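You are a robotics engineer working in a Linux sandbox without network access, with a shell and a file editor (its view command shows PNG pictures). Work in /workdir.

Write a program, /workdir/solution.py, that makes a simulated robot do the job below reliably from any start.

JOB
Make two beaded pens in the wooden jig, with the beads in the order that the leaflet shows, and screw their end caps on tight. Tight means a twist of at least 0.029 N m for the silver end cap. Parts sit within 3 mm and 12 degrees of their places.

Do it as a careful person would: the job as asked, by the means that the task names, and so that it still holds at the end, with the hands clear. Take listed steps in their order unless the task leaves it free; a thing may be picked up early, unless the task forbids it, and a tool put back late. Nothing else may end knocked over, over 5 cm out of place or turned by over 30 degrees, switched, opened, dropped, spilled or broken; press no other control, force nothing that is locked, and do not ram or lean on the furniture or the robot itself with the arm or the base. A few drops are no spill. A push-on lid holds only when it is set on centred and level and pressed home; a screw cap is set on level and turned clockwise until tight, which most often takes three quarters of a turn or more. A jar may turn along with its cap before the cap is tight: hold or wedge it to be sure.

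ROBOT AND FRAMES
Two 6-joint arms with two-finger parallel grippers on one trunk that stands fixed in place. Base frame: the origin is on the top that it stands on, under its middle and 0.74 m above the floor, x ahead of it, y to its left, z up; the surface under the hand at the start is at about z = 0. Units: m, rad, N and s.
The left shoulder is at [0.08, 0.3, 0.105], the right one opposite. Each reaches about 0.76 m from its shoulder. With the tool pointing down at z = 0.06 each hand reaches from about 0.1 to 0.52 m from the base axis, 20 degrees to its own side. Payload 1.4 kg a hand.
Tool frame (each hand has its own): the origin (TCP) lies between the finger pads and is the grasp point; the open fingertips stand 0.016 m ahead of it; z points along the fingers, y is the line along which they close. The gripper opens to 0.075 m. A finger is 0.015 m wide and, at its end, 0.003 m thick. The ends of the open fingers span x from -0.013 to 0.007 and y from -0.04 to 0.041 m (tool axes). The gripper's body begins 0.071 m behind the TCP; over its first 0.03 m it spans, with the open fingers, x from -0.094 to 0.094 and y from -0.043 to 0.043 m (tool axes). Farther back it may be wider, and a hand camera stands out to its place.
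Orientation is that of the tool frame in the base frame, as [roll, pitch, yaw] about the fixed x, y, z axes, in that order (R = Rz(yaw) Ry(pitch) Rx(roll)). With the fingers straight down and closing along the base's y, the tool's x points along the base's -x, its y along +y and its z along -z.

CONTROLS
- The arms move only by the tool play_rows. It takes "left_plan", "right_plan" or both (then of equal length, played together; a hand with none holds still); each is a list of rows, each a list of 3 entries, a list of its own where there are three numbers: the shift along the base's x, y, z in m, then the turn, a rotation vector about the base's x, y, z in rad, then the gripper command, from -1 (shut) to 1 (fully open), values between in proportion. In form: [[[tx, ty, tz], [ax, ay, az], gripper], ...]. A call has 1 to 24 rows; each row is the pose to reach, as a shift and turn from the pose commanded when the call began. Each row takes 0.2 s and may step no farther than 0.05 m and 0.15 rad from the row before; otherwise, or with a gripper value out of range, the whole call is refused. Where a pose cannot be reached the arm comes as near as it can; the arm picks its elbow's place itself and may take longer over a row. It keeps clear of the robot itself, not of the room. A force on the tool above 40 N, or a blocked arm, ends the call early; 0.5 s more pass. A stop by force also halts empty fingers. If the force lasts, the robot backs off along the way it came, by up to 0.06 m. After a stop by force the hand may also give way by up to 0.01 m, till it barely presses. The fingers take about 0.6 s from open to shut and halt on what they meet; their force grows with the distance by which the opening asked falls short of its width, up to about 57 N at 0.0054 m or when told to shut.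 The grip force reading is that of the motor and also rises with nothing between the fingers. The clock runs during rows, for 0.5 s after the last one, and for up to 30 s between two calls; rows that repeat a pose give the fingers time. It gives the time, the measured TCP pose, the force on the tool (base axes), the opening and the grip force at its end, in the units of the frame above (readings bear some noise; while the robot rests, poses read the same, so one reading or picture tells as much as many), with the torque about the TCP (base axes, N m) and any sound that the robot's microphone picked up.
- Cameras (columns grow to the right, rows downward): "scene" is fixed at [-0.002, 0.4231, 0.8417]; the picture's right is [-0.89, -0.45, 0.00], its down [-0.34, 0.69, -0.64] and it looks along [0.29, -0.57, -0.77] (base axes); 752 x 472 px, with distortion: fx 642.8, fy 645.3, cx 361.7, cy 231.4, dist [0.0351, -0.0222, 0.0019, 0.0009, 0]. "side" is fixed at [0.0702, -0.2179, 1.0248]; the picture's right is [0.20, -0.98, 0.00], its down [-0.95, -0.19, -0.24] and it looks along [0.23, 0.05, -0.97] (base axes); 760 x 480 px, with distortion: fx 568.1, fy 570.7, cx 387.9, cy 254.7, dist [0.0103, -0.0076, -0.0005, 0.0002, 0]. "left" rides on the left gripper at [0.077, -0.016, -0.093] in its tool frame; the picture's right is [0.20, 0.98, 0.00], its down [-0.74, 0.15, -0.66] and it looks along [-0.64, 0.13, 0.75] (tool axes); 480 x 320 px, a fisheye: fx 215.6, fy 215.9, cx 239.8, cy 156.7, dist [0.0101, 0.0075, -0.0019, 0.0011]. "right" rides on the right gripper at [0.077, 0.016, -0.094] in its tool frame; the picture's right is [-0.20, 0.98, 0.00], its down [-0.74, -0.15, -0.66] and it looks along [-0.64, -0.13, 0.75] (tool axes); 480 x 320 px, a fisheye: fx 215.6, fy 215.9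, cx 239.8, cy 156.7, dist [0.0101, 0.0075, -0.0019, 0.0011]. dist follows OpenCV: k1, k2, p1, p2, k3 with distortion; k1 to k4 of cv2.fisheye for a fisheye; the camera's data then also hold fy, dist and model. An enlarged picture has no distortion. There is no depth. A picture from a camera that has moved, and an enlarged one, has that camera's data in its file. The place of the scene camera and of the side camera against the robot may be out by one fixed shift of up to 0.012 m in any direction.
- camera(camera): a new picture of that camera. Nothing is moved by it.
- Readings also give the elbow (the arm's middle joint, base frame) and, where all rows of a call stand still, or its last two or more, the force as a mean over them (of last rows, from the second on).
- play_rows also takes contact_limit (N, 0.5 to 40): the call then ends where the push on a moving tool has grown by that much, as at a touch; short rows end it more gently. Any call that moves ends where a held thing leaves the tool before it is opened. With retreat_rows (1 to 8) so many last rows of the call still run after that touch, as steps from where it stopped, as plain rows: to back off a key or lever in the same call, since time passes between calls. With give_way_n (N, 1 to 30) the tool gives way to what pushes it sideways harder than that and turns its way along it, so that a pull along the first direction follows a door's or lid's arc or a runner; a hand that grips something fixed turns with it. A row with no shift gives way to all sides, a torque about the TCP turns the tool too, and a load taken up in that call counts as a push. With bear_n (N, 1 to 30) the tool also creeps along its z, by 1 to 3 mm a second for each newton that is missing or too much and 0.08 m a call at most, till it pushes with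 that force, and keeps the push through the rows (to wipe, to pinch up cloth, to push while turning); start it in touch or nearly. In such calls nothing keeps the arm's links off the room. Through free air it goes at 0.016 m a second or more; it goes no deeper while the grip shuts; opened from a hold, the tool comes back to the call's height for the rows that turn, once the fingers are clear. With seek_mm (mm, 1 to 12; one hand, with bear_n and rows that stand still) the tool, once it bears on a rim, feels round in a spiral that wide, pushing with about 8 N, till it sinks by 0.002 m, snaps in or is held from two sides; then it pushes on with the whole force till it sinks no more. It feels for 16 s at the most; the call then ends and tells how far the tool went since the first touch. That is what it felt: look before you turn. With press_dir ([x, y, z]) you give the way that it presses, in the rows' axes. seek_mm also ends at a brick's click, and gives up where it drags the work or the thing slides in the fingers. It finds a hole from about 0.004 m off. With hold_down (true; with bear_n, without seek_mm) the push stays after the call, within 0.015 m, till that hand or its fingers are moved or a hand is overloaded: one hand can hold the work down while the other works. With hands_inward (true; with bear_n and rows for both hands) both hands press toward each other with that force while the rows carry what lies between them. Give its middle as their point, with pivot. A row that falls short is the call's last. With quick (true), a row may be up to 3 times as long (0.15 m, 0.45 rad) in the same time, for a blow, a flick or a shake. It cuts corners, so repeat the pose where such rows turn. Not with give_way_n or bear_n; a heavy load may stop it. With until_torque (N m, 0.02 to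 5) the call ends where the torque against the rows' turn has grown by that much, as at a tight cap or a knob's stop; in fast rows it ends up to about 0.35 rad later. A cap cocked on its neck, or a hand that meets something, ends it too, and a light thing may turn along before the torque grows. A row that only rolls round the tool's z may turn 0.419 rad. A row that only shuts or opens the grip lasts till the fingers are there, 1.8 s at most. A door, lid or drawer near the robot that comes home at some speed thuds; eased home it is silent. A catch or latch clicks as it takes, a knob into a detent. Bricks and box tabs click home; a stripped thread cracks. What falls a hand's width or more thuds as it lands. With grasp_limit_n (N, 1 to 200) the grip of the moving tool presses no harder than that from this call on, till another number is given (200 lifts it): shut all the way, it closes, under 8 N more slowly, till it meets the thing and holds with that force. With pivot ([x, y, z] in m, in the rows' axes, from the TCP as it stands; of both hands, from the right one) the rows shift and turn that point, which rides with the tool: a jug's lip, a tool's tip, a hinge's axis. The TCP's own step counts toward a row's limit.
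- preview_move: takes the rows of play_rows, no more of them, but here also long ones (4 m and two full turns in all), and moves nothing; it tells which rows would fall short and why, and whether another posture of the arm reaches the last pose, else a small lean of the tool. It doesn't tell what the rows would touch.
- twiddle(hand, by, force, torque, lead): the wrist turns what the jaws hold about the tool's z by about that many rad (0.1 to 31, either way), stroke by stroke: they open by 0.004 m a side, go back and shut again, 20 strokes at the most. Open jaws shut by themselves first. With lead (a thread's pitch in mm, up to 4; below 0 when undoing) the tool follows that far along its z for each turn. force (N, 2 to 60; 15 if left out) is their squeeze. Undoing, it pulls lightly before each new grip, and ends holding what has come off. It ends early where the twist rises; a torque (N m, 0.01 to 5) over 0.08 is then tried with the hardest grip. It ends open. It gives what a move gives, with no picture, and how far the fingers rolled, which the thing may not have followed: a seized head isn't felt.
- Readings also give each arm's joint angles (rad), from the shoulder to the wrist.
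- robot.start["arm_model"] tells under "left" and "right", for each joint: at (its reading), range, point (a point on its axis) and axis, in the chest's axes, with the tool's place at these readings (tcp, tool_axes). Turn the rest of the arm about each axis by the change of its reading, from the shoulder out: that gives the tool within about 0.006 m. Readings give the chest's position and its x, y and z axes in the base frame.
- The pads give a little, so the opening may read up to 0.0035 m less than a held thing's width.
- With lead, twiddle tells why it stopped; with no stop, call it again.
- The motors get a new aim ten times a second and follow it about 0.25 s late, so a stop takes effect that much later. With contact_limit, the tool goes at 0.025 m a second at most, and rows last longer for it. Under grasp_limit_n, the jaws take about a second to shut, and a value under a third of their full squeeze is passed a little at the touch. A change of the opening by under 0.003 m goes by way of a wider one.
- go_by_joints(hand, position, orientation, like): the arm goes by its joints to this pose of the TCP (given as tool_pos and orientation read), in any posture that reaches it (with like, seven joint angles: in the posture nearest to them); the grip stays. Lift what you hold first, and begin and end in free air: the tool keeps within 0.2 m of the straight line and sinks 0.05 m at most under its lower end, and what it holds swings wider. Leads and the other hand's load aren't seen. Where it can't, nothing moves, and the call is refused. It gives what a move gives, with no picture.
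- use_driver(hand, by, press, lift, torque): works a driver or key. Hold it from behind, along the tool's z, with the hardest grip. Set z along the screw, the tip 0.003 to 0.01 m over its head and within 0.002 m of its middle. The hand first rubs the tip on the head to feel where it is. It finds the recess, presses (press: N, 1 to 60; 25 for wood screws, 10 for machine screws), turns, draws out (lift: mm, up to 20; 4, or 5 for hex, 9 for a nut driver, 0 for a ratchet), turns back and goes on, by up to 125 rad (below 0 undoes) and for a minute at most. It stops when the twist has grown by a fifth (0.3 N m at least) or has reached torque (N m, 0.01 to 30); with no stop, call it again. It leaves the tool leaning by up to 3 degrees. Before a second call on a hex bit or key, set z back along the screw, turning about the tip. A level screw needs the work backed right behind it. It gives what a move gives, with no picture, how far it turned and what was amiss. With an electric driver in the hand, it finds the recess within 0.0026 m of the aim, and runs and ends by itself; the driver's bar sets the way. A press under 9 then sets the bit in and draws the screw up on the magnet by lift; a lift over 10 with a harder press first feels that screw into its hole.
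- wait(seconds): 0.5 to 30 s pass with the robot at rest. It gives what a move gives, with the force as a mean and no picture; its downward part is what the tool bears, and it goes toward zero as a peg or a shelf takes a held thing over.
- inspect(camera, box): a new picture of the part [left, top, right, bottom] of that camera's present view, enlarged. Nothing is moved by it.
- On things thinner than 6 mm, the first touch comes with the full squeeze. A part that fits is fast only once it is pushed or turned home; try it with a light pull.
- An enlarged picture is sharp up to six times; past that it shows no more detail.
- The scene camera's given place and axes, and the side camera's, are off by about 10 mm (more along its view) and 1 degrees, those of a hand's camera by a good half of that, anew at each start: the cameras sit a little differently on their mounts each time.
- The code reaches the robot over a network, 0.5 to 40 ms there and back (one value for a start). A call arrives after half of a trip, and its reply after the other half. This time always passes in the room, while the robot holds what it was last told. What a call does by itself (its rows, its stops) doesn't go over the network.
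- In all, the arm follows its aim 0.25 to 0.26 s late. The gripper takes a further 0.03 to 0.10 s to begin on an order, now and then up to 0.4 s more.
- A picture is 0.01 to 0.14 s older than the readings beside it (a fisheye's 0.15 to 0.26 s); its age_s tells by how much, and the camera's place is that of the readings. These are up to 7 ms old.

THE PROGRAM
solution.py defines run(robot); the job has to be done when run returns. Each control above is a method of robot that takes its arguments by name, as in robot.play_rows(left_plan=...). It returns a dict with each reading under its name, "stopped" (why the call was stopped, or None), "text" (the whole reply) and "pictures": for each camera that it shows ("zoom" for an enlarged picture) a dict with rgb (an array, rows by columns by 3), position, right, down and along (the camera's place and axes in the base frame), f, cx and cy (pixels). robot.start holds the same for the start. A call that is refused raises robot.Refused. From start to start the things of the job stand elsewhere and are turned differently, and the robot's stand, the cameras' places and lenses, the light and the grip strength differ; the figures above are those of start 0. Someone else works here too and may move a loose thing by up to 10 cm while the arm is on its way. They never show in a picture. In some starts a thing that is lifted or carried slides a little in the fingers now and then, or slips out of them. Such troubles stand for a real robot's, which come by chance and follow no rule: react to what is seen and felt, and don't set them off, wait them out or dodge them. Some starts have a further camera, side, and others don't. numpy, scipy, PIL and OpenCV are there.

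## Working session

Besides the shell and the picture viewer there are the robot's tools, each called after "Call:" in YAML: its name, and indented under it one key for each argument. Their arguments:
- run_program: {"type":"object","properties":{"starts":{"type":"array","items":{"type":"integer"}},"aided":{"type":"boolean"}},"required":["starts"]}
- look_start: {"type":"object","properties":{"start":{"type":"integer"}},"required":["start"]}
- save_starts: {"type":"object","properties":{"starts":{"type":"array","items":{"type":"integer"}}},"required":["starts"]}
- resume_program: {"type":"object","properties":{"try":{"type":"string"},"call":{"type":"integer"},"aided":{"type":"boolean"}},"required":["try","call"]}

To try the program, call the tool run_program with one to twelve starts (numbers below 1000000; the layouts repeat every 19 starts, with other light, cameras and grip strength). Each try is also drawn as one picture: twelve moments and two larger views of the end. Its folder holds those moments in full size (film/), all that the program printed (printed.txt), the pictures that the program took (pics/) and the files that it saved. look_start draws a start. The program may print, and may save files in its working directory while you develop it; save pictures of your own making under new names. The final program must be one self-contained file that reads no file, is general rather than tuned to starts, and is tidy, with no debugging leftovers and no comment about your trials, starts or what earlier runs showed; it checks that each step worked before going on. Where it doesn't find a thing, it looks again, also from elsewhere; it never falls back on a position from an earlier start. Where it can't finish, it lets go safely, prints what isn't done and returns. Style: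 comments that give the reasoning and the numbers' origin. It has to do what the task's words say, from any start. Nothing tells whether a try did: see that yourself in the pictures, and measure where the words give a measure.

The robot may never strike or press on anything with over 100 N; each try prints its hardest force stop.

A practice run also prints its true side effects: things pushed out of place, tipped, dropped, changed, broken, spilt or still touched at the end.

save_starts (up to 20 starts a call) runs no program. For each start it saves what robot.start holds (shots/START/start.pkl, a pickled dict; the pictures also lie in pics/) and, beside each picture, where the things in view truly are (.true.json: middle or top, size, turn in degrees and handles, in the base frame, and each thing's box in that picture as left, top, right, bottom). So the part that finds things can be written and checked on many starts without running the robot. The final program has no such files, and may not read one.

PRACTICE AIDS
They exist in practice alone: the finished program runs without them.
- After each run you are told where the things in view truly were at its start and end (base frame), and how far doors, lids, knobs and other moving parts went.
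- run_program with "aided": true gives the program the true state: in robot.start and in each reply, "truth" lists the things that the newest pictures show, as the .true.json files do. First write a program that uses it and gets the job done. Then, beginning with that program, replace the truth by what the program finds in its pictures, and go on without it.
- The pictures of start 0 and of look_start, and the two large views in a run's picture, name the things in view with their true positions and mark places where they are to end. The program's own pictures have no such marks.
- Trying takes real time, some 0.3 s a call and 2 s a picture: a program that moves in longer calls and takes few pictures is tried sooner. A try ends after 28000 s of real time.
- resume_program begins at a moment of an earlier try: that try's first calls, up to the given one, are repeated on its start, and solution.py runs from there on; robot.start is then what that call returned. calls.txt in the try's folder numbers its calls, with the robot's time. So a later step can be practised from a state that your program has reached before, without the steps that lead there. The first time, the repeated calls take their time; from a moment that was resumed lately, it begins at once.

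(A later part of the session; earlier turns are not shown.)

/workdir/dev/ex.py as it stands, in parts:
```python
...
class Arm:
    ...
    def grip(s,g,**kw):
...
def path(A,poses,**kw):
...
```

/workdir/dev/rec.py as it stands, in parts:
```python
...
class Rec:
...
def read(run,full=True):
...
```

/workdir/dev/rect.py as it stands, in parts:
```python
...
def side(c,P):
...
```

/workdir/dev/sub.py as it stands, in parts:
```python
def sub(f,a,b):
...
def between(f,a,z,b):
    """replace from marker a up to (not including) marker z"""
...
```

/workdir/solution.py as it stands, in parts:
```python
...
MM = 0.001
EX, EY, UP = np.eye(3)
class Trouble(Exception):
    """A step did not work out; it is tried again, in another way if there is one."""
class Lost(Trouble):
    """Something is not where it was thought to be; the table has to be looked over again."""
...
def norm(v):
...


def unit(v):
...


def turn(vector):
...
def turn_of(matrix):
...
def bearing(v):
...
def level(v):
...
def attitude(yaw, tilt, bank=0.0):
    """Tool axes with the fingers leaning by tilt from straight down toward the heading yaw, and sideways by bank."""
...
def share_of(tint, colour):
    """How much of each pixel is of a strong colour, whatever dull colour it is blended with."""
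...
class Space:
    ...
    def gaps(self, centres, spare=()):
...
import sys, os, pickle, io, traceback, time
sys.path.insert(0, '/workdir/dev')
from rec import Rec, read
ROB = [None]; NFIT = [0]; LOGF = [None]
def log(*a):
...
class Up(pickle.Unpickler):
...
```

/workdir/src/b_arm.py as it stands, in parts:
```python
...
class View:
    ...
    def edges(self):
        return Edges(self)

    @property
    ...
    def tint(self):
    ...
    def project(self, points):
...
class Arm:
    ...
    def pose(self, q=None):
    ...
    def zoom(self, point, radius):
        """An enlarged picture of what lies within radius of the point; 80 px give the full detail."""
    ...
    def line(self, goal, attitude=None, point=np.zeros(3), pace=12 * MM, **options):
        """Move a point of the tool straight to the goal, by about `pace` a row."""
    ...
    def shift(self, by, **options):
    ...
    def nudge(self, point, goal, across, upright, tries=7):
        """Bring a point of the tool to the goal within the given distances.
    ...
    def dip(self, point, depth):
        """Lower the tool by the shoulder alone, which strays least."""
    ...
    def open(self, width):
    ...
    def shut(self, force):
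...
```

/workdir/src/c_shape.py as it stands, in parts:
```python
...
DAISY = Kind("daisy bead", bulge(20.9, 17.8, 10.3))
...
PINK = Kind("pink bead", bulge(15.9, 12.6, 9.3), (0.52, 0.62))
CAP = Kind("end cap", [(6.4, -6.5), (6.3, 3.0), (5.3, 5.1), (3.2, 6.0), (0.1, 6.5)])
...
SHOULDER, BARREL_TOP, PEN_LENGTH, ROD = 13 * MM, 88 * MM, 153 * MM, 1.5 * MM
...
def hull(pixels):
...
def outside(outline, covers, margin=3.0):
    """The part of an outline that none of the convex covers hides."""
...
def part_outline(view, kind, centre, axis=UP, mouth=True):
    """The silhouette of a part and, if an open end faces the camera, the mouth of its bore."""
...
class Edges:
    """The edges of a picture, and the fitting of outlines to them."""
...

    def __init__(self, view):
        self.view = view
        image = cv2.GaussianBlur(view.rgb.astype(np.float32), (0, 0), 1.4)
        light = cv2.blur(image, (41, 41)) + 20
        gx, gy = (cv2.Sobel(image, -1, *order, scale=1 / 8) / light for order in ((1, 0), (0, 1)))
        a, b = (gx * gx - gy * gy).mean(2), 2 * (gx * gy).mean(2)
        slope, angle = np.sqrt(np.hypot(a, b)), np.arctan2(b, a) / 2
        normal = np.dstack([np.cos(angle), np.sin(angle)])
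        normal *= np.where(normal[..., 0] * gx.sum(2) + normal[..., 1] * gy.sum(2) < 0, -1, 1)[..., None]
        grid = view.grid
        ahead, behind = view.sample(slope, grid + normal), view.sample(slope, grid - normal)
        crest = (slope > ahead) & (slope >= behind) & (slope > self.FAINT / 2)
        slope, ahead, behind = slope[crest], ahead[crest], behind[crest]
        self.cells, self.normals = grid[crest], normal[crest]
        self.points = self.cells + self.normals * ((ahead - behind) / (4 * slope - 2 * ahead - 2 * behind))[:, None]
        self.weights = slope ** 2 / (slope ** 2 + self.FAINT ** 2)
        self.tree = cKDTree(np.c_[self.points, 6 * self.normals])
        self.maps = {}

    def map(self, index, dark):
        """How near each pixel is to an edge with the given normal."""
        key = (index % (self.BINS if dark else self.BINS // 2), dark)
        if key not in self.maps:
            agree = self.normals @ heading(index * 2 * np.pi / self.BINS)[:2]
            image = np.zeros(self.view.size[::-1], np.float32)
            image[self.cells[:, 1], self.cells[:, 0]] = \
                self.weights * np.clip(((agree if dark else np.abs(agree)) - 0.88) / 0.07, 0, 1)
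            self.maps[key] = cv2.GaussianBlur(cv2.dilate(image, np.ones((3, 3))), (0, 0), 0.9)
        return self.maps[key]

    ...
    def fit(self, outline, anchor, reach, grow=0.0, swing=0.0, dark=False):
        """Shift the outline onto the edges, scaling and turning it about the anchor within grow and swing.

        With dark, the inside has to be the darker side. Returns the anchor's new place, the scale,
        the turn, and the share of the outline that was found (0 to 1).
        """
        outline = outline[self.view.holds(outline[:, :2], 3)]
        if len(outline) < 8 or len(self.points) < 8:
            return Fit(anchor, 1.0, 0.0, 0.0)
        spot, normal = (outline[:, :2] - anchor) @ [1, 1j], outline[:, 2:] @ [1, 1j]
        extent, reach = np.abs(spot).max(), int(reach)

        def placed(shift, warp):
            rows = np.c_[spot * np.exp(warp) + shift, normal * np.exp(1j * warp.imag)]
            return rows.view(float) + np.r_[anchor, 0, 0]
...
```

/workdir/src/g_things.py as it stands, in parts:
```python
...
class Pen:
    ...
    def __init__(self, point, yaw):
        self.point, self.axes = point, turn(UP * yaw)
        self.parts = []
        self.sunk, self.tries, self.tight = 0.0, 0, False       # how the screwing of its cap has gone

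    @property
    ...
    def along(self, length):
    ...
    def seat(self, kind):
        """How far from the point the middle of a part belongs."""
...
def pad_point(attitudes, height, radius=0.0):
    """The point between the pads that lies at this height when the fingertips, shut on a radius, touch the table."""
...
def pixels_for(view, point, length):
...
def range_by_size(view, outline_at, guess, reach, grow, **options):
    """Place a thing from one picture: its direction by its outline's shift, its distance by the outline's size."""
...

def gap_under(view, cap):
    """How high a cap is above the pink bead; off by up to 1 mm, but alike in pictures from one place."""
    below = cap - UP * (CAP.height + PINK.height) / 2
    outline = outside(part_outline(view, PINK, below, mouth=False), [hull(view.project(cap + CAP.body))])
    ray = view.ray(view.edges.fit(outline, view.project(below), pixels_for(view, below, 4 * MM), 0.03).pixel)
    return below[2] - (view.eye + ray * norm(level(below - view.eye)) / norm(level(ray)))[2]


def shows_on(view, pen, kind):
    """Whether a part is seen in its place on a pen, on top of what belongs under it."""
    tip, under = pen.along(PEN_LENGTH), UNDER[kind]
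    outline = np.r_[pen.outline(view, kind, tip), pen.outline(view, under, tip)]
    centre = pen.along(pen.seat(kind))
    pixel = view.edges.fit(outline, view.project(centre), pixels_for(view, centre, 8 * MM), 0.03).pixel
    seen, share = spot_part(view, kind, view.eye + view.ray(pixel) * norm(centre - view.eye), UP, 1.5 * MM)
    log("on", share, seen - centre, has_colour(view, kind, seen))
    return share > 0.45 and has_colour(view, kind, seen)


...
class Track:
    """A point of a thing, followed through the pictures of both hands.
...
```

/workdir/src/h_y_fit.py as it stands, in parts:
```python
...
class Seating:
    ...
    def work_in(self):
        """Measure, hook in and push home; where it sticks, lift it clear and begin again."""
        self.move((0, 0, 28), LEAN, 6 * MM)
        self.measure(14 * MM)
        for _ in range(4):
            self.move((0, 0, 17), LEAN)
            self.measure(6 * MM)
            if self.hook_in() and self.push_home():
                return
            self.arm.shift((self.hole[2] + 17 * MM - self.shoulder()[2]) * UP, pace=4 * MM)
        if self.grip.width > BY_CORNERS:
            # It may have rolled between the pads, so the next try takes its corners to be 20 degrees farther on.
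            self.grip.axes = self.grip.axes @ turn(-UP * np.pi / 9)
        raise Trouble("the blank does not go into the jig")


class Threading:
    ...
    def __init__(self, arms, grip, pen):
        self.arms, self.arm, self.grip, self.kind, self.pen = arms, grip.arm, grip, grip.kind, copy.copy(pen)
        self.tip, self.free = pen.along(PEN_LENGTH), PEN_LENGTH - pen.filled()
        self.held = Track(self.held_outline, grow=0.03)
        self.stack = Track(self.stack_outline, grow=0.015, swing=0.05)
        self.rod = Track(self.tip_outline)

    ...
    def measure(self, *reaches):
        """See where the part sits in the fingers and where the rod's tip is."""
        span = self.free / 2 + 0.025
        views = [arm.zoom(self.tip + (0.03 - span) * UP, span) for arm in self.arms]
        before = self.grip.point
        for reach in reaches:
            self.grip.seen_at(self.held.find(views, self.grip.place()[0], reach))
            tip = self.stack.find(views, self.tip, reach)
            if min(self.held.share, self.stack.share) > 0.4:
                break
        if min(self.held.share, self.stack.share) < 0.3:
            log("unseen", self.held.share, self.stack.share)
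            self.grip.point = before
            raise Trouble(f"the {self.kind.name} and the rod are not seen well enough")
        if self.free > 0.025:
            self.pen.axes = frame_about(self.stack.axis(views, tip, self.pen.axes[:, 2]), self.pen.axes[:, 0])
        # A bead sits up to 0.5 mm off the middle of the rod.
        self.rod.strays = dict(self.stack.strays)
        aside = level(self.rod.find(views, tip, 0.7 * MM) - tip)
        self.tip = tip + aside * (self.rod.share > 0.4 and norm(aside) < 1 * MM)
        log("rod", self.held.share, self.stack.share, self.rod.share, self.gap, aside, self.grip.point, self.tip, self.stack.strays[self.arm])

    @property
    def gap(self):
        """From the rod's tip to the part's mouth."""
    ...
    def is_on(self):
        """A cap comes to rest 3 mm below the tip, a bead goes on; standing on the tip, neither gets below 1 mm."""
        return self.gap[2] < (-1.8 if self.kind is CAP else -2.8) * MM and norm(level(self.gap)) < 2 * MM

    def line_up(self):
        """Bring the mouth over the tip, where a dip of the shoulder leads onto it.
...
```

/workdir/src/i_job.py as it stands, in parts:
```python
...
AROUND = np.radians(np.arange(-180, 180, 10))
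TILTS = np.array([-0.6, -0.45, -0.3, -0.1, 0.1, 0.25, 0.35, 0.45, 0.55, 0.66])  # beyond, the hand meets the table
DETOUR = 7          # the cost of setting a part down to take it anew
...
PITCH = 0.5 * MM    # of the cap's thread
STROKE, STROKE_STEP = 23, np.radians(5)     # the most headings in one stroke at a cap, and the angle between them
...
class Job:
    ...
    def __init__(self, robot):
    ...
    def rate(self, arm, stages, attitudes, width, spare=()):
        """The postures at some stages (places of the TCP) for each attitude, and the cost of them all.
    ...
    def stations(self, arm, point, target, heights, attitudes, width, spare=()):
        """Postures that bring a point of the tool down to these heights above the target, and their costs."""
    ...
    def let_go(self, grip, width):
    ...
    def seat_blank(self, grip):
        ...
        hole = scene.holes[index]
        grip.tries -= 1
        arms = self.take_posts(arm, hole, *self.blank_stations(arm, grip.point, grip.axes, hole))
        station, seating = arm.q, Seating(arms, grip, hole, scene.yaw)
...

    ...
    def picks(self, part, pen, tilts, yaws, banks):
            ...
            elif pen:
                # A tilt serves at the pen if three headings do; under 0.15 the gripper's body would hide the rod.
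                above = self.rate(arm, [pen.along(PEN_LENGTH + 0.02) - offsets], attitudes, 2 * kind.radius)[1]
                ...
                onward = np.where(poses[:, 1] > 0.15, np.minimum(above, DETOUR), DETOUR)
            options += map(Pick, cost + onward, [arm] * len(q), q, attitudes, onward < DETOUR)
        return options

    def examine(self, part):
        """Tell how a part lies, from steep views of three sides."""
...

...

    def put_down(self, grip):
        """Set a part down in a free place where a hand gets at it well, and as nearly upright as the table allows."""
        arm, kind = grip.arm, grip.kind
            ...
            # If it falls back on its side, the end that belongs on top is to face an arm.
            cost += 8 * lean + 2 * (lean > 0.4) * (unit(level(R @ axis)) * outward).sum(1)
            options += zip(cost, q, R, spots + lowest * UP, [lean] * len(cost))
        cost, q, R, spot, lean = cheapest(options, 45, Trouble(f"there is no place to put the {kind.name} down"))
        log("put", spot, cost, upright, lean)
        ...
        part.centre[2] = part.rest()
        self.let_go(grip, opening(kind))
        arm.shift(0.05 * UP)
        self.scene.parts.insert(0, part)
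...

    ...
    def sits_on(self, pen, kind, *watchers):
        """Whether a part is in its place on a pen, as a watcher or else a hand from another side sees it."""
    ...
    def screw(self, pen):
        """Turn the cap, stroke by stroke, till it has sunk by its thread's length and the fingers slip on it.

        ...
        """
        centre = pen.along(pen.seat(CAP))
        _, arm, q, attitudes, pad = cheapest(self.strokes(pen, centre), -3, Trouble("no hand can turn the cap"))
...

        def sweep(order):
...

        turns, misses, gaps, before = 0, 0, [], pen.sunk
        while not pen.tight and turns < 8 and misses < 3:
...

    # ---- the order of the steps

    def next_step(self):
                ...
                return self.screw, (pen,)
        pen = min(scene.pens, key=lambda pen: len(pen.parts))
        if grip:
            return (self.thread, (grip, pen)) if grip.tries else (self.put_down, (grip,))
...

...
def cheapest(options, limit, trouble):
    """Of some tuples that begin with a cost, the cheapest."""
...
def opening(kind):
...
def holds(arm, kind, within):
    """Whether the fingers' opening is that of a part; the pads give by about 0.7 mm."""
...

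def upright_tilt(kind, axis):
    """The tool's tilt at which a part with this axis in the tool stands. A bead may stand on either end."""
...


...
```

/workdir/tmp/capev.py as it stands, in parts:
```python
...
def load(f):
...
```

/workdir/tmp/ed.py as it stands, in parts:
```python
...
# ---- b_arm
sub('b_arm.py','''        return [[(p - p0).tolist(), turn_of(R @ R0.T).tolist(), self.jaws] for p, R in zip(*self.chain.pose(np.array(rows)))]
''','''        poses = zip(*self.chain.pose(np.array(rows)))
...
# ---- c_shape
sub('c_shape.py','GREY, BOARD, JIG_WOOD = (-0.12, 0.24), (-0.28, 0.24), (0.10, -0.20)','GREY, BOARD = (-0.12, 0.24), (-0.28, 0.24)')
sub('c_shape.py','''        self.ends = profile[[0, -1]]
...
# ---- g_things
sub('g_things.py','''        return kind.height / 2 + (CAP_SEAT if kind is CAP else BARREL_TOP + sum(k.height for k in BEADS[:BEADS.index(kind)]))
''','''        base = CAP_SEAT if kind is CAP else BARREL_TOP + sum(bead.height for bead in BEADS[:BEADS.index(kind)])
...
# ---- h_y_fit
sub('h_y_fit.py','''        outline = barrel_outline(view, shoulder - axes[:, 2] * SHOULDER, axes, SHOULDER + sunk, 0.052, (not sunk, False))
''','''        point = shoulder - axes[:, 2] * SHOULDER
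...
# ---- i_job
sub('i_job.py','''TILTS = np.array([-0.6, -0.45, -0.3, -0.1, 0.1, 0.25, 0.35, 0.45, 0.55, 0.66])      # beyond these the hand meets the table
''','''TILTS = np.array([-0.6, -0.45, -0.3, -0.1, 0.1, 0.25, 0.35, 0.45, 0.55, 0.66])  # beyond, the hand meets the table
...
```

```bash
cd /workdir && cat src/h_survey.py src/e_scene.py
```

```text
# ---------------------------------------------------------------- the survey

# High postures that sweep the table between the arms, with the wrist rolled both ways to calibrate it.
SURVEY = np.array([(0, -0.45, 1.9, 1.48, 1.57, 0), (0.05, -0.25, 1.7, 1.48, 1.57, 1.0),
                   (0, -0.05, 1.5, 1.47, 1.57, 0), (0.25, 0, 1.47, 1.48, 1.6, -1.4),
                   (0.3, 0.05, 1.2, 1.45, 1.57, 0), (0.75, 0.15, 1.3, 1.48, 1.85, 1.4),
                   (0.85, 0.1, 1.32, 1.45, 1.57, 0), (0.7, 0.1, 1.37, 1.48, 1.5, -1.6),
                   (1.2, -0.45, 1.9, 1.48, 1.57, -0.3), (0.6, -0.3, 1.75, 1.48, 1.57, 0)])
SWEEP = list(zip(SURVEY, SURVEY[::-1]))       # one arm is out while the other is in


class Scene:
    """Where everything is, as far as the hand cameras have seen it."""

    def __init__(self, rig):
        self.rig, self.space, self.calibration = rig, Space(rig), Calibration(rig)
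        self.holes, self.yaw = [], None     # the jig's two holes, and the heading of its long side
        self.pens = [None, None]            # what stands in them
        self.rack, self.blanks, self.parts = None, [], []
        self.rejected = []                  # parts that a near look did not bear out
        self.floors = None                  # for each cell of the map, the height of what a part there rests on
        self.variations = itertools.cycle([(0, 0), (-0.15, 0.4), (0.15, -0.4)])
        self.stale = False                  # whether something is not where the map has it

    def update(self):
        self.space.things = [thing for thing in [self.rack] + self.blanks + self.parts + self.pens if thing]

    def pens_at(self, point):
        return [pen for pen in self.pens if pen and norm(level(pen.point - point)) < 0.02]

    def next_hole(self, arm):
        """The free hole that is farthest from an arm, so that it need not reach past the first pen later."""
        free = [index for index in (0, 1) if not self.pens[index]]
        return max(free, key=lambda index: norm(self.holes[index] - arm.chain.base))

    def first_survey(self):
        """Sweep the table, calibrate the arms by the coloured beads and the fingertips, and map it."""
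        rig, arms = self.rig, self.rig.arms
        rig.play({arm: [np.r_[arm.q[0], SURVEY[2, 1:]]] for arm in arms})
        for arm in arms:
            arm.anchor()
        fingers = self.picture_fingers(OPEN / 4, [(-1, 1)]) + self.picture_fingers(OPEN, [(-1,), (1,)])
        views = []
        for postures in SWEEP:
            rig.play({arm: [q] for arm, q in zip(arms, postures)})
            views += [arm.look() for arm in arms]
        for arm in arms:
            own = [view for view in views if view.arm is arm]
            arm.wood = wood_colour(own)
            table = ndimage.binary_opening(np.any([bare(view.tint()) for view in own], 0), np.ones((5, 5)))
            arm.clear = ndimage.binary_erosion(table, np.ones((5, 5))).astype(np.float32)
        self.calibrate(views, fingers)
        holes = find_holes(views)
        if not holes:
            raise Trouble("the jig is not to be seen")
        self.holes, self.yaw = [np.r_[hole, JIG_SIZE[2]] for hole in holes], bearing(holes[1] - holes[0])
        self.chart(views)

    def picture_fingers(self, width, groups):
        """Pairs of a picture and the side of a fingertip in it.

        The dark fingers ride with the camera, so the brighter of two pictures rids them of dark things behind.
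        """
        pictures = {}
        for q in SURVEY[[1, 0]]:
            for arm in self.rig.arms:
                arm.set_jaws(width)
            self.rig.play({arm: [q] * 2 for arm in self.rig.arms})
            for arm, sides in itertools.product(self.rig.arms, groups):
                p, R = arm.pose()
                view = arm.zoom(p + R @ [4 * MM, np.mean(sides) * width / 2, 10 * MM], 0.02)
                view.rgb = np.maximum(view.rgb, pictures.get((arm, sides), view).rgb)
                pictures[arm, sides] = view
        return [(view, side) for (_, sides), view in pictures.items() for side in sides]

    def calibrate(self, views, fingers):
        """At first the rays to one bead scatter by centimetres, so grouping and fitting take turns, ever stricter."""
        sightings = {kind: bead_sightings(views, kind) for kind in BEADS if kind.colour}
        marks = []
        for radius, slack in ((0.04, 8), (0.015, 3), (0.008, 1), (0.008, 1)):
            fits = [fingertip(view, side, 25 if marks else 140) for view, side in fingers]
            self.calibration.tips = [
                (on_finger(PAD_CORNER, side, view.width), Sighting(view, view.direction(fit.pixel), 0.001))
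                for (view, side), fit in zip(fingers, fits) if fit.share > 0.4]
            earlier, marks = marks, [part for kind in sightings for part in gather(kind, sightings[kind], radius)[:2]]
            if len(marks) < 3:
                raise Trouble("too few beads are in sight to calibrate the arms")
            for part in marks * (slack == 1):
                height = min(earlier, key=lambda old: norm(old.centre - part.centre)).centre[2]
                part.floor = BOARD_TOP * (height - part.kind.height / 2 > BOARD_TOP / 2)
            self.calibration.solve(marks, slack)
            for view in views + [view for view, _ in fingers]:
                view.place()

    def survey_again(self):
        """Sweep the table once more, round what now stands in the jig, and each time from other places."""
        views, (swing, roll) = [], next(self.variations)
        for arm in self.rig.arms:
            arm.set_jaws(OPEN)
            self.space.travel(self.rig.other(arm), TUCKED)
            for q in SURVEY[::-1] + [swing, 0, 0, 0, 0, roll]:
                if self.space.room(arm, q, beside=TUCKED)[0][0] > 0.02:
                    self.space.travel(arm, q)
                    views.append(arm.look())
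        self.chart(views)

    def chart(self, views):
        """Map all that is loose from a sweep's pictures."""
        jig, pens = np.mean(self.holes, 0), [pen for pen in self.pens if pen]
        leaflet = find_leaflet(views, jig)
        jig_points = np.r_[block(jig, self.yaw, JIG_SIZE), block(jig, self.yaw, JIG_LUGS)]
        self.find_blanks(views)
        blocks = [jig_points] + [thing.points() for thing in pens + self.blanks + [self.rack] if thing]
        screens = [leaflet[leaflet[:, 2] > 0.015][::7]] + blocks
        low, high = overhead(views, TABLE, [7 * MM, 17 * MM], screens)      # the middles of parts on table and board
        self.floors = BOARD_TOP * (around(low["board"], 12 * MM, 22 * MM) > 0.5)
        for cloud in [block(jig, self.yaw, JIG_SIZE)] + ([self.rack.points()] if self.rack else []):
            self.floors[ndimage.binary_erosion(near(TABLE, [cloud], 4 * MM), iterations=4)] = cloud[:, 2].max()
        if len(pens + self.blanks) < 2:
            upright = [pen.points() for pen in pens + self.blanks]
            bars = [Pen(UP, 0).lay(*bar) for bar in find_bars(views, jig, screens[:1] + upright)]
            bars = [bar for bar in bars if all(norm(bar.centre - other.centre) > 0.03 for other in self.rejected)]
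            self.blanks += bars[:2 - len(pens + self.blanks)]
            blocks += [bar.points() for bar in self.blanks if bar.lies]
        self.parts = []
        for kind, spots in find_parts(low, high, jig, blocks).items():
            if kind.colour:
                spots = [part.centre[:2] for part in gather(kind, bead_sightings(views, kind, pens), 8 * MM)] + spots
            self.add_parts(kind, spots, 2 - sum(kind in pen.parts for pen in pens))
        known = [leaflet] + blocks + [[part.centre] for part in self.parts]
        self.space.fix(leaflet, jig_points, find_clutter(views, low, known, screens))
        self.stale = False
        self.update()
        log("chart", *[f"{p.kind.name[:3]}{p.centre[0]*1000:.0f},{p.centre[1]*1000:.0f}" for p in self.parts], *[b.point for b in self.blanks])

    def add_parts(self, kind, spots, wanted):
        """Take the first few of some likely places that are neither another part's nor known to be false."""
        for spot in spots:
            taken = self.parts + [part for part in self.rejected if part.kind is kind]
            if wanted and all(norm(spot - part.centre[:2]) > 13 * MM for part in taken):
                self.parts.append(Part(kind, np.r_[spot, self.floor(spot) + kind.height / 2]))
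                wanted -= 1

    def find_blanks(self, views):
        """The blanks that stand upright, in the rack or in a hole of the jig that is thought to be free."""
        free = [hole for hole, pen in zip(self.holes, self.pens) if not pen]
        barrels = [(score, spot) for score, spot in (find_barrels(views, free) if free else [])
                   if not self.pens_at(np.r_[spot, 0])]
        pair = best_pair(barrels, RACK_PITCH)
        if pair:
            self.rack = Rack(np.r_[np.mean(pair, 0), 0], bearing(pair[1] - pair[0]))
        spots = pair or [spot for _, spot in barrels[:1]]
        self.blanks = [Pen(np.r_[spot, SEAT], self.yaw) for spot in spots[:len(free)]]
        for blank in self.blanks:
            if self.rack and norm(level(self.holes - blank.point)).min() > 0.02:
                blank.axes = turn(UP * self.rack.yaw)

    def floor(self, point):
        cell = np.clip(np.round((point[:2] - TABLE[0, 0]) / CELL).astype(int), 0, np.array(self.floors.shape) - 1)
        return self.floors[tuple(cell)]


def bead_sightings(views, kind, pens=()):
    """The beads of a colour in wide pictures, but for those on the pens."""
    return [Sighting(view, view.direction(pixel), 0.0012) for view in views for pixel in coloured_beads(view, kind)
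            if all(norm(view.project(pen.points()) - pixel).min() > 8 for pen in pens)]


# ---------------------------------------------------------------- the map of the table

CELL = 2 * MM
TABLE = np.dstack(np.meshgrid(np.arange(-0.04, 0.78, CELL), np.arange(-0.62, 0.62, CELL), indexing="ij"))
MIDDLE = TABLE[90:350, 150:530]         # where a jig and a rack can stand within reach of the hands
JIG_SIZE, JIG_PITCH = np.array([150, 50, 43]) * MM, 80 * MM
JIG_LUGS = np.array([194, 24, 6]) * MM   # by which it is screwed down
RACK_SIZE, RACK_PITCH = np.array([130, 60, 40]) * MM, 72 * MM
LEAFLET_SIZE = np.array([420, 193, 265]) * MM
LAYERS = ("bare", "board", "dark", "brown", "white", PURPLE, YELLOW, PINK)


def layers(view):
    """What each pixel of a wide picture may show, in the order of LAYERS."""
    tint = view.tint()
    red, blue, light = np.moveaxis(tint, -1, 0)
    table = bare(tint)
    return np.dstack([table, table & (red < -0.18), np.clip(-light - 0.5, 0, 1), (red - blue > -0.1) & (light > -1.3),
                      (like(tint, GREY, 0.08) > 0.5) & (light > -0.5)]
                     + [np.clip(share_of(tint, kind.colour), 0, 1) for kind in LAYERS[5:]]).astype(np.float32)


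def at_height(xy, height):
    return np.concatenate([xy, np.broadcast_to(np.asarray(height)[..., None], xy.shape[:-1] + (1,))], -1)


def overhead(views, xy, heights, screens=()):
    """Wide pictures laid over one another on level planes. What lies in a plane comes out sharp.

    Screens are the points of big things: pixels that show them tell nothing of what lies behind.
    """
    sums = np.zeros((len(heights),) + xy.shape[:2] + (len(LAYERS) + 1,), np.float32)
    for view in views:
        clear = view.arm.clear.copy()
        for points in screens:
            points = points[unit(points - view.eye) @ view.axes[:, 2] > 0]
            if len(points):
                cv2.fillConvexPoly(clear, hull(view.project(points)).astype(int), 0)
        image = np.dstack([layers(view), np.ones_like(clear)]) * clear[..., None]
        for total, height in zip(sums, heights):
            points = at_height(xy, height)
            pixels = view.project(points)
            total += view.sample(image, pixels) * (view.holds(pixels) / norm(points - view.eye) ** 3)[..., None]
    return [dict(zip(LAYERS, np.moveaxis(total[..., :-1] / (total[..., -1:] + 1e-6), -1, 0)), seen=total[..., -1] > 1)
            for total in sums]


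def around(layer, inner, outer):
    """The mean of a layer between two radii about each cell."""
    reach = int(outer / CELL)
    radius = np.hypot(*np.mgrid[-reach:reach + 1, -reach:reach + 1]) * CELL
    kernel = ((radius >= inner) & (radius <= outer)).astype(np.float32)
    return cv2.filter2D(layer.astype(np.float32), -1, kernel / kernel.sum())


def near(xy, clouds, distance):
    """The cells that lie within a distance of the clouds' footprints."""
    return np.isfinite(cKDTree(np.concatenate(clouds)[:, :2]).query(xy, distance_upper_bound=distance)[0])


def peaks(score, xy, least):
    """Scores and places of the highest points of a map, the best first."""
    tops = (score == ndimage.maximum_filter(score, 11)) & (score > least)
    order = np.argsort(-score[tops])
    return list(zip(score[tops][order], xy[tops][order]))


def best_pair(spots, pitch):
    pairs = [(min(a[0], b[0]), sorted([a[1], b[1]], key=lambda p: p[1]))
             for a, b in itertools.combinations(spots[:12], 2) if abs(norm(a[1] - b[1]) - pitch) < 7 * MM]
    return max(pairs, key=lambda pair: pair[0])[1] if pairs else []


def find_holes(views):
    """The jig's holes: two dark spots in brown wood."""
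    top, = overhead(views, MIDDLE, [JIG_SIZE[2]])
    score = around(top["dark"], 0, 4.5 * MM) - around(top["dark"], 9 * MM, 16 * MM)
    return best_pair(peaks(score * around(top["brown"], 9 * MM, 16 * MM) ** 2, MIDDLE, 0.2), JIG_PITCH)


def find_barrels(views, holes):
    """Upright black barrels: dark at all heights, with a white rack or one of these holes under them."""
    top, *above = overhead(views, MIDDLE, [RACK_SIZE[2], 0.05, 0.068, 0.085])
    dark = np.min([layer["dark"] for layer in above], 0)
    score = around(dark, 0, 4.5 * MM) - around(dark, 12 * MM, 20 * MM)
    stands = (around(top["white"], 12 * MM, 24 * MM) > 0.3) | near(MIDDLE, [holes], 8 * MM)
    return peaks(score * stands, MIDDLE, 0.3)


def likelihood(jig):
    """The job's things are laid out about the jig; farther off lie those of other jobs."""
    return np.clip(2.2 - 3.4 * norm(TABLE - jig[:2]), 0.3, 1)


def find_bars(views, jig, screens):
    """Middles and directions of what may be fallen barrels, the likeliest first.

    They show as dark bars with nothing dark round them, on the table, a board, the jig or the rack, or in between.
    """
    heights, yaws = np.array([7, 17, 28, 39, 49]) * MM, np.arange(36) * np.pi / 36
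    cells, darks, scores = np.dstack(np.mgrid[-30:31, -30:31]) * CELL, overhead(views, TABLE, heights, screens), []
    for yaw in yaws:
        beyond = (np.abs(cells @ turn(UP * yaw)[:2, :2]) - [(BARREL_TOP - SHOULDER) / 2, BARREL]).max(-1)
        inside, rim = beyond < -2 * MM, (beyond > 4 * MM) & (beyond < 12 * MM)
        scores += [cv2.filter2D(maps["dark"], -1, inside / inside.sum() - 2 * rim / rim.sum()) for maps in darks]
    yaw, height = np.divmod(np.argmax(scores, 0), len(heights))
    score = np.max(scores, 0) * likelihood(jig) * (TABLE[..., 0] > 0.04)      # behind that, the robot shows
    bars = peaks(score, np.dstack([TABLE, heights[height], yaws[yaw]]), 0.2)
    return [(bar[:3], heading(bar[3])) for _, bar in bars]


def find_parts(low, high, jig, blocks):
    """Likely places of each kind, the likeliest first, from the maps for parts on the table and on boards."""
    on_board = around(low["board"], 16 * MM, 24 * MM) > 0.45
    likely = likelihood(jig) * np.where(near(TABLE, blocks, 12 * MM), 0.6, 1)     # the edges of blocks look dull
    found = {}
    for kind in BEADS + (CAP,):
        scores = []
        for maps in (low, high):
            odd = (1 - maps["bare"]) * maps["seen"]
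            dull = odd * np.clip(1 - 2 * np.max([maps[k] for k in LAYERS[5:]], 0), 0, 1)
            layer = maps[kind] if kind.colour else np.minimum(dull, 2.5 * maps["dark"]) if kind is DAISY else dull
            rim = kind.radius + 2 * MM, kind.radius + 7 * MM
            score = around(layer, 0, 0.75 * kind.radius) - 2 * around(layer, *rim)
            if not kind.colour:
                # Much that is grey or black is a piece of something bigger.
                bulk = ndimage.grey_opening(odd, 4)
                score -= 0.25 * cv2.dilate(bulk, (np.abs(np.hypot(*np.mgrid[-9:10, -9:10]) - 8.5) < 1).astype(np.uint8))
            scores.append(score * (around(maps["bare"], *rim) > 0.4))
        found[kind] = [spot for _, spot in peaks(np.where(on_board, scores[1], scores[0]) * likely, TABLE, 0.12)]
    return found


def block(foot, yaw, size, step=4 * MM, ridge=False):
    """Points over the faces of a box that stands on the table, or of a tent with a ridge along its length."""
    x, y, z = np.meshgrid(*[np.linspace(-1, 1, int(length / step) + 2) for length in size])
    shell = np.max([np.abs(x), np.abs(y), z], 0) == 1
    x, y, z = x[shell], y[shell], (z[shell] + 1) / 2
    return level(foot) + (np.c_[x / 2, y / 2 * (1 - ridge * z), z] * size) @ turn(UP * yaw).T


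def find_leaflet(views, jig):
    """The leaflet's points. Its foot is a straight edge of known length behind the jig, with table before it."""
    xy = TABLE[::2, ::2]
    table = overhead(views, xy, [0.0])[0]["bare"]
    middle = int(LEAFLET_SIZE[0] / 4 / CELL) + 10
    kernel = np.zeros((2 * middle + 1,) * 2, np.float32)
    kernel[middle - 4:middle, 10:-10], kernel[middle:middle + 4, 10:-10] = 1, -1
    kernel[middle:middle + 15, 5:10] = kernel[middle:middle + 15, -10:-5] = 1
    kernel[middle:middle + 15, 10:15] = kernel[middle:middle + 15, -15:-10] = -1
    behind = (np.abs(xy[..., 0] - jig[0] - 0.17) < 0.13) & (np.abs(xy[..., 1] - jig[1]) < 0.35)
    tried = []
    for degrees in range(-30, 31):
        turned = cv2.warpAffine(kernel, cv2.getRotationMatrix2D((middle, middle), degrees, 1), kernel.shape)
        score = cv2.filter2D(table, -1, turned, borderType=cv2.BORDER_CONSTANT) * behind
        tried.append((score.max(), np.radians(degrees), *xy.reshape(-1, 2)[score.argmax()]))
    _, yaw, x, y = max(tried)
    return block([x, y, 0] + heading(yaw) * LEAFLET_SIZE[1] / 2, yaw + np.pi / 2, LEAFLET_SIZE, 8 * MM, ridge=True)


def find_clutter(views, low, known, screens):
    """Points on all else that stands on the table. A column ends where the table is seen through it."""
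    xy, heights = TABLE[::2, ::2], np.r_[0.008:0.05:0.008, 0.06:0.13:0.015]
    points = [at_height(xy[ndimage.binary_opening(low["board"][::2, ::2] > 0.5)], BOARD_TOP)]
    solid = ndimage.binary_opening(low["seen"] & (low["bare"] < 0.25), np.ones((3, 3)))[::2, ::2]
    solid &= ~near(xy, known, 15 * MM)
    depth = ndimage.distance_transform_edt(solid) * 2 * CELL
    for height, maps in zip(heights, overhead(views, xy, heights, screens)):
        # With no table behind it to tell its height, a thing is taken to be twice as high as it is wide.
        layer = solid & (maps["bare"] < 0.25) & (ndimage.maximum_filter(depth, 9) > height / 4)
        points.append(at_height(xy[solid & ~ndimage.binary_erosion(layer)], height))
        solid = layer
    walls = ndimage.binary_opening(solid, np.ones((15, 15)), border_value=1) & (xy[..., 0] > 0.45)
    points += [at_height(xy[walls & ~ndimage.binary_erosion(walls)], height) for height in np.r_[0.13:0.3:0.015]]
    return np.concatenate(points + [at_height(xy[solid], heights[-1])])
```

```bash
cd /workdir && cat > tmp/ed1.py <<'E'
import sys; sys.path.insert(0,'/workdir/dev')
from sub import *
# --- edges hold no view
sub('b_arm.py','''        return Edges(self)
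''','''        return Edges(self, self.rgb)

    def only(self, colour):
        """The same view with the edges of one strong colour alone, which is the darker side."""
        other, share = copy.copy(self), np.clip(share_of(self.tint(), colour), 0, 1)
        other.edges = Edges(self, np.dstack([200 * (1 - share)] * 3))
        return other
''')
sub('c_shape.py','''    def __init__(self, view):
        self.view = view
        image = cv2.GaussianBlur(view.rgb.astype(np.float32), (0, 0), 1.4)''','''    def __init__(self, view, image):
        self.size = view.size
        image = cv2.GaussianBlur(image.astype(np.float32), (0, 0), 1.4)''')
sub('c_shape.py','np.zeros(self.view.size[::-1], np.float32)','np.zeros(self.size[::-1], np.float32)')
sub('c_shape.py','outline = outline[self.view.holds(outline[:, :2], 3)]','outline = outline[((outline[:, :2] >= 3) & (outline[:, :2] <= self.size - 4)).all(1)]')
# --- the cap's height
between('g_things.py','def gap_under(view, cap):','def shows_on(','''def cap_on_pen(view, guess):
    """Where a cap on a pen is and, to about 0.3 mm, how high above the pink bead; None if they are not seen.

    The bead's size tells the distance. Of the cap only the top and the sides count, as its mouth is in shadow.
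    """
    rise = (CAP.height + PINK.height) / 2

    def bead_outline(at):
        return outside(part_outline(view, PINK, at, mouth=False), [hull(view.project(at + rise * UP + CAP.body))])

    bead, share = range_by_size(view.only(PINK.colour), bead_outline, guess - (rise + MM) * UP, 0.012, 0.08, dark=True)
    cap = bead + (rise + MM) * UP
    outline, upward = part_outline(view, CAP, cap), unit(view.project(cap) - view.project(bead))
    fit = view.edges.fit(outline[outline[:, 2:] @ upward > -0.3], view.project(cap), pixels_for(view, cap, 2.5 * MM))
    ray = view.ray(fit.pixel)
    cap = view.eye + ray * norm(level(bead - view.eye)) / norm(level(ray))
    log("capfit", share, fit.share, cap - guess, (cap[2] - bead[2] - rise) * 1000)
    return (cap, cap[2] - bead[2] - rise) if share > 0.5 and fit.share > 0.35 else None


''')
sub('g_things.py','''        self.sunk, self.tries, self.tight = 0.0, 0, False       # how the screwing of its cap has gone
''','''        self.balked = None                      # the arm that failed to put the next part on
        self.tries, self.tight = 0, False       # how the screwing of its cap has gone
''')
between('i_job.py','''        """Turn the cap, stroke by stroke, till''','''        centre = pen.along(pen.seat(CAP))''','''        """Turn the cap, stroke by stroke, till it has sunk onto the beads and the fingers slip on it.

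        The thread is four turns long. Pinched with 16 N the cap slips at 0.07 N m: over twice the twist
        that is asked for, and too little to wrench the pen round in the jig.
        """
''')
between('i_job.py','''        turns, misses, gaps, before = 0, 0, [], pen.sunk''','''    # ---- the order of the steps''','''        turns, misses, gaps = 0, 0, []
        while turns < 8 and misses < 3:
            if seen := cap_on_pen(arm.zoom(centre - 6 * MM * UP, 0.02), centre):
                centre = seen[0]
                gaps.append((turns, seen[1]))
                pen.tight = has_run_home(gaps)
            log("cap", turns, pen.tight, gaps[-1][1] * 1000 if gaps else 0)
            if pen.tight:
                break
            if not turns:
                arm.line(centre, attitudes[0], pad)
            arm.nudge(pad, centre, 1.5 * MM, 1 * MM, tries=3)
            arm.shut(16)
            if holds(arm, CAP, 1.8 * MM):
                sweep(attitudes)
            log("stroke", arm.width)
            if holds(arm, CAP, 1.8 * MM):
                turns, misses = turns + (len(attitudes) - 1) * STROKE_STEP / (2 * np.pi), 0
            else:
                misses += 1
            arm.open(0.03)
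            if norm(turn_of(arm.pose()[1] @ attitudes[0].T)) > 0.2:
                sweep(attitudes[::-1])
        arm.shift(0.025 * UP)
        if not pen.tight:
            arm.barred.append(q[0])
            pen.tries += 1
            if not self.sits_on(pen, CAP):
                pen.parts.remove(CAP)
                pen.tries = 0
                raise Lost("the cap has come off")
            raise Trouble("the cap is not seen to run home")

''')
sub('i_job.py','''def upright_tilt(kind, axis):''','''def has_run_home(gaps):
    """Whether a cap has stayed low through the last turn, by rows of the turns made and its height above the bead.

    A cap that is only set on stands 2 mm above the bead, one that is screwed home 0.3 mm.
    """
    turns, heights = np.transpose([row for row in gaps if row[0] > gaps[-1][0] - 1.3])
    return len(turns) > 3 and np.ptp(turns) > 0.9 and heights.mean() < 1.1 * MM \\
        and np.polyfit(turns, heights, 1)[0] > -PITCH / 4


def upright_tilt(kind, axis):''')
# --- a cap that has caught
sub('h_y_fit.py','''        self.held = Track(self.held_outline, grow=0.03)
''','''        self.rest, self.caught = np.inf, False      # the tip's height at first, and whether it rose with the part
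        self.held = Track(self.held_outline, grow=0.03)
''')
sub('h_y_fit.py','''        self.tip = tip + aside * (self.rod.share > 0.4 and norm(aside) < 1 * MM)
''','''        self.tip = tip + aside * (self.rod.share > 0.4 and norm(aside) < 1 * MM)
        self.caught |= self.tip[2] > self.rest + 4 * MM and self.gap[2] < 0
''')
sub('h_y_fit.py','''        return self.gap[2] < (-1.8 if self.kind is CAP else -2.8) * MM and norm(level(self.gap)) < 2 * MM''',
'''        deep = self.gap[2] < (-1.8 if self.kind is CAP else -2.8) * MM
        return self.caught or deep and norm(level(self.gap)) < 3.5 * MM''')
sub('h_y_fit.py','''        for _ in range(4):
            self.line_up()
            self.arm.dip(self.grip.point, max(self.gap[2] + (6 if self.kind is CAP else 7.5) * MM, 1 * MM))
''','''        self.rest = self.tip[2]
        for _ in range(4):
            self.line_up()
            depth = self.gap[2] + (6 if self.kind is CAP else 7.5) * MM + self.caught * (self.tip[2] - self.rest)
            self.arm.dip(self.grip.point, max(depth, 1 * MM))
''')
# --- which hand serves a pen
sub('h_survey.py','''    def first_survey(self):''','''    def next_pen(self):
        return min(self.pens, key=lambda pen: len(pen.parts))

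    def first_survey(self):''')
sub('i_job.py','''        pen = min(scene.pens, key=lambda pen: len(pen.parts))
''','''        pen = scene.next_pen()
''')
between('i_job.py','''                # A tilt serves at the pen if three headings do''','''            options += map(Pick''','''                onward = np.repeat([self.onward(arm, pen, kind, tilt) for tilt in tilts], len(yaws))
''')
sub('i_job.py','''    def examine(self, part):''','''    def onward(self, arm, pen, kind, tilt):
        """The cost of taking a part that is held at this tilt to a pen, where three headings have to serve."""
        if tilt < 0.15:
            return DETOUR       # the gripper's body would hide the rod
        attitudes = np.array([attitude(yaw, tilt) for yaw in AROUND])
        mouth = pad_point(attitudes[0], kind.height / 2, kind.radius) - attitudes[0, 2] * kind.height / 2
        costs = self.stations(arm, mouth, pen.along(PEN_LENGTH), [28 * MM], attitudes, 2 * kind.radius, [pen])[1]
        return min(np.sort(costs)[2] / 2 + 2 * abs(tilt - 0.5) + 3 * (arm is pen.balked), DETOUR)

    def examine(self, part):''')
sub('i_job.py','''    def put_down(self, grip):
        """Set a part down in a free place where a hand gets at it well, and as nearly upright as the table allows."""''','''    def retaking(self, spots, kind):
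        """For places on the table, the least cost of taking a part from there to the pen that needs it."""
        (spots, index), costs = np.unique(spots, axis=0, return_inverse=True), []
        for arm in self.rig.arms:
            attitudes = np.array([attitude(bearing(spot - arm.chain.base), 0.55) for spot in spots])
            cost = self.rate(arm, [spots + 0.06 * UP, spots + 0.015 * UP], attitudes, opening(kind))[1]
            costs.append(cost + min(self.onward(arm, self.scene.next_pen(), kind, tilt) for tilt in TILTS[-2:]))
        return np.minimum(np.min(costs, 0), DETOUR)[index.ravel()]

    def put_down(self, grip):
        """Set a part down in a free place where a hand gets at it well, and as nearly upright as the table allows."""''')
sub('i_job.py','''            cost += 8 * lean + 2 * (lean > 0.4) * (unit(level(R @ axis)) * outward).sum(1)
''','''            cost += 8 * lean + 2 * (lean > 0.4) * (unit(level(R @ axis)) * outward).sum(1) + self.retaking(spots, kind)
''')
sub('i_job.py','cheapest(options, 45, Trouble(f"there is no place to put','cheapest(options, 50, Trouble(f"there is no place to put')
sub('i_job.py','''        grip.tries -= 1
        attitudes = turn(''','''        grip.tries, pen.balked = grip.tries - 1, arm
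        attitudes = turn(''')
sub('i_job.py','''        self.let_go(grip, opening(kind))
        arm.shift(0.03 * UP - 0.02''','''        pen.balked = None
        self.let_go(grip, opening(kind))
        arm.shift(0.03 * UP - 0.02''')
E
python3 tmp/ed1.py && python3 - <<'E'
s=open('/workdir/dev/tail.txt').read()
s=s.replace("v = s.view\n","v = s.ref()\n    if v is None: return f\n")
s=s.replace("_fit = Edges.fit\n","_fit = Edges.fit\nimport weakref, resource\n_init = Edges.__init__\ndef init(s, view, image): _init(s, view, image); s.ref = weakref.ref(view)\nEdges.__init__ = init\nPen.balked = None\n")
s=s.replace("log('END')","log('END', resource.getrusage(resource.RUSAGE_SELF).ru_maxrss // 1024, 'MB')")
open('/workdir/dev/tail.txt','w').write(s)
E
cat > dev/sum.sh <<'E'
#!/bin/bash
# summary of a run's logs
for d in /workdir/runs/$1_*; do f=$d/log.txt; echo "$(basename $d): steps $(grep -c STEP $f) put $(grep -c 'STEP put_down' $f) exam $(grep -c examined $f) dips $(grep -c ' dip ' $f) pen $(grep -c ' pen ' $f) astray $(grep -c ASTRAY $f) strokes $(grep ' strokes ' $f | awk '{printf "%s:%s ",$4,$5}') tight $(grep ' cap .* True' $f | awk '{printf "%s@%s ",$6,$4}') $(grep END $f | cut -d' ' -f4-) | $(grep TROUBLE $f | cut -d' ' -f5- | cut -c1-60 | sort | uniq -c | tr -s ' ' | tr '\n' ';')"; done
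E
dev/mk.sh && cat > tmp/np2.py <<'E'
import sys,glob,os; sys.path[:0]=['/workdir/dev','/workdir']
import solution as S, numpy as np
from solution import *
from rec import *
for run in sys.argv[1:]:
    r=Rec(None,run); S.ROB[0]=r; r.base=0
    l=[x for x in open(f'runs/{run}/log.txt') if 'STEP fetch_part' in x]
    n=int(l[3].split('/')[0]); job=S.Up(open(f'/workdir/runs/{run}/ck{n:04d}.pkl','rb')).load()
    for pen in job.scene.pens:
        print(run[4:],(pen.point[:2]*1000).round(),*[arm.side+' '+' '.join('%.1f'%job.onward(arm,pen,DAISY,t) for t in TILTS[5:]) for arm in job.rig.arms],sep=' | ')
E
export PYTHONWARNINGS=ignore; python3 tmp/np2.py $(ls runs | grep -E '^06[014]_')
```

```text
start209 | [ 323. -132.] | left 7.0 7.0 7.0 3.2 0.3 | right 0.6 0.3 0.1 0.1 0.3
start209 | [325. -49.] | left 7.0 2.3 0.1 0.1 0.3 | right 0.8 0.3 0.1 0.1 0.3
start210 | [376.  18.] | left 7.0 1.7 0.1 0.1 0.3 | right 7.0 7.0 0.2 0.1 0.3
start210 | [377.  98.] | left 7.0 0.3 0.1 0.1 0.3 | right 7.0 7.0 7.0 3.6 0.3
start211 | [376. -31.] | left 7.0 7.0 2.1 0.1 0.3 | right 7.0 1.1 0.1 0.1 0.3
start211 | [376.  51.] | left 7.0 0.4 0.1 0.1 0.3 | right 7.0 7.0 7.0 0.3 0.3
start212 | [374. -82.] | left 7.0 7.0 7.0 1.6 0.3 | right 0.8 0.3 0.1 0.1 0.3
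start212 | [375.  -1.] | left 7.0 1.7 0.1 0.1 0.3 | right 7.0 2.0 0.1 0.1 0.3
start213 | [ 326. -128.] | left 7.0 7.0 7.0 2.6 0.3 | right 0.6 0.3 0.1 0.1 0.3
start213 | [325. -50.] | left 7.0 1.8 0.1 0.1 0.3 | right 0.7 0.3 0.1 0.1 0.3
start214 | [377. -79.] | left 7.0 7.0 7.0 3.1 0.3 | right 7.0 0.4 0.1 0.1 0.3
start214 | [376.   1.] | left 7.0 7.0 0.2 0.1 0.3 | right 7.0 7.0 0.2 0.1 0.3
start215 | [377. -79.] | left 7.0 7.0 7.0 2.7 0.3 | right 7.0 0.3 0.1 0.1 0.3
start215 | [376.   1.] | left 7.0 7.0 0.3 0.1 0.3 | right 7.0 7.0 0.1 0.1 0.3
start216 | [376. -79.] | left 7.0 7.0 7.0 1.2 0.3 | right 7.0 0.4 0.1 0.1 0.3
start216 | [376.   2.] | left 7.0 1.3 0.1 0.1 0.3 | right 7.0 7.0 0.6 0.1 0.3
start217 | [375. -83.] | left 7.0 7.0 7.0 2.9 0.3 | right 0.8 0.3 0.1 0.1 0.3
start217 | [375.  -1.] | left 7.0 7.0 0.2 0.1 0.3 | right 7.0 1.9 0.1 0.1 0.3
start218 | [376. -78.] | left 7.0 7.0 7.0 2.1 0.3 | right 7.0 0.3 0.1 0.1 0.3
start218 | [376.   2.] | left 7.0 7.0 0.1 0.1 0.3 | right 7.0 7.0 0.1 0.1 0.3
start219 | [273. -81.] | left 7.0 2.2 0.1 0.1 0.3 | right 0.5 0.3 0.1 0.1 0.3
start219 | [272.   2.] | left 0.6 0.3 0.1 0.1 0.3 | right 0.6 0.3 0.1 0.1 0.3
start220 | [324.  71.] | left 0.7 0.3 0.1 0.1 0.3 | right 7.0 7.0 0.9 0.1 0.3
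start220 | [324. 152.] | left 0.6 0.3 0.1 0.1 0.3 | right 7.0 7.0 7.0 7.0 1.4
start221 | [277. -84.] | left 7.0 7.0 0.7 0.1 0.3 | right 0.5 0.3 0.1 0.1 0.3
start221 | [276.  -3.] | left 7.0 0.4 0.1 0.1 0.3 | right 0.6 0.3 0.1 0.1 0.3
start222 | [279.  20.] | left 7.0 0.3 0.1 0.1 0.3 | right 7.0 0.4 0.1 0.1 0.3
start222 | [279. 101.] | left 0.7 0.3 0.1 0.1 0.3 | right 7.0 7.0 1.4 0.1 0.3
start223 | [ 374. -179.] | left 7.0 7.0 7.0 7.0 7.0 | right 0.6 0.3 0.1 0.1 0.3
start223 | [375. -99.] | left 7.0 7.0 7.0 2.8 0.3 | right 0.7 0.3 0.1 0.1 0.3
start224 | [325. -79.] | left 7.0 7.0 2.0 0.1 0.3 | right 0.6 0.3 0.1 0.1 0.3
start224 | [326.   2.] | left 7.0 0.3 0.1 0.1 0.3 | right 7.0 0.3 0.1 0.1 0.3
start225 | [371. -29.] | left 7.0 7.0 1.1 0.1 0.3 | right 7.0 0.3 0.1 0.1 0.3
start225 | [372.  50.] | left 7.0 0.3 0.1 0.1 0.3 | right 7.0 7.0 1.7 0.1 0.3
start226 | [377. -80.] | left 7.0 7.0 7.0 2.5 0.3 | right 7.0 0.3 0.1 0.1 0.3
start226 | [377.  -0.] | left 7.0 7.0 0.1 0.1 0.3 | right 7.0 7.0 0.1 0.1 0.3
start227 | [376.  19.] | left 7.0 1.1 0.1 0.1 0.3 | right 7.0 7.0 0.8 0.1 0.3
start227 | [376. 100.] | left 0.8 0.3 0.1 0.1 0.3 | right 7.0 7.0 7.0 7.0 0.6
```

```bash
cd /workdir; cat runs/06[014]_*/log.txt | grep ' pick ' | awk '{print $(NF-1), $NF}' | sort | uniq -c | sort -k1,1nr | head -12
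```

```text
    173 0.55 True
     13 0.66 True
     11 0.45 True
      6 0.25 True
      6 0.66 False
      3 0.72 False
      2 -0.45 False
      2 0.35 True
```

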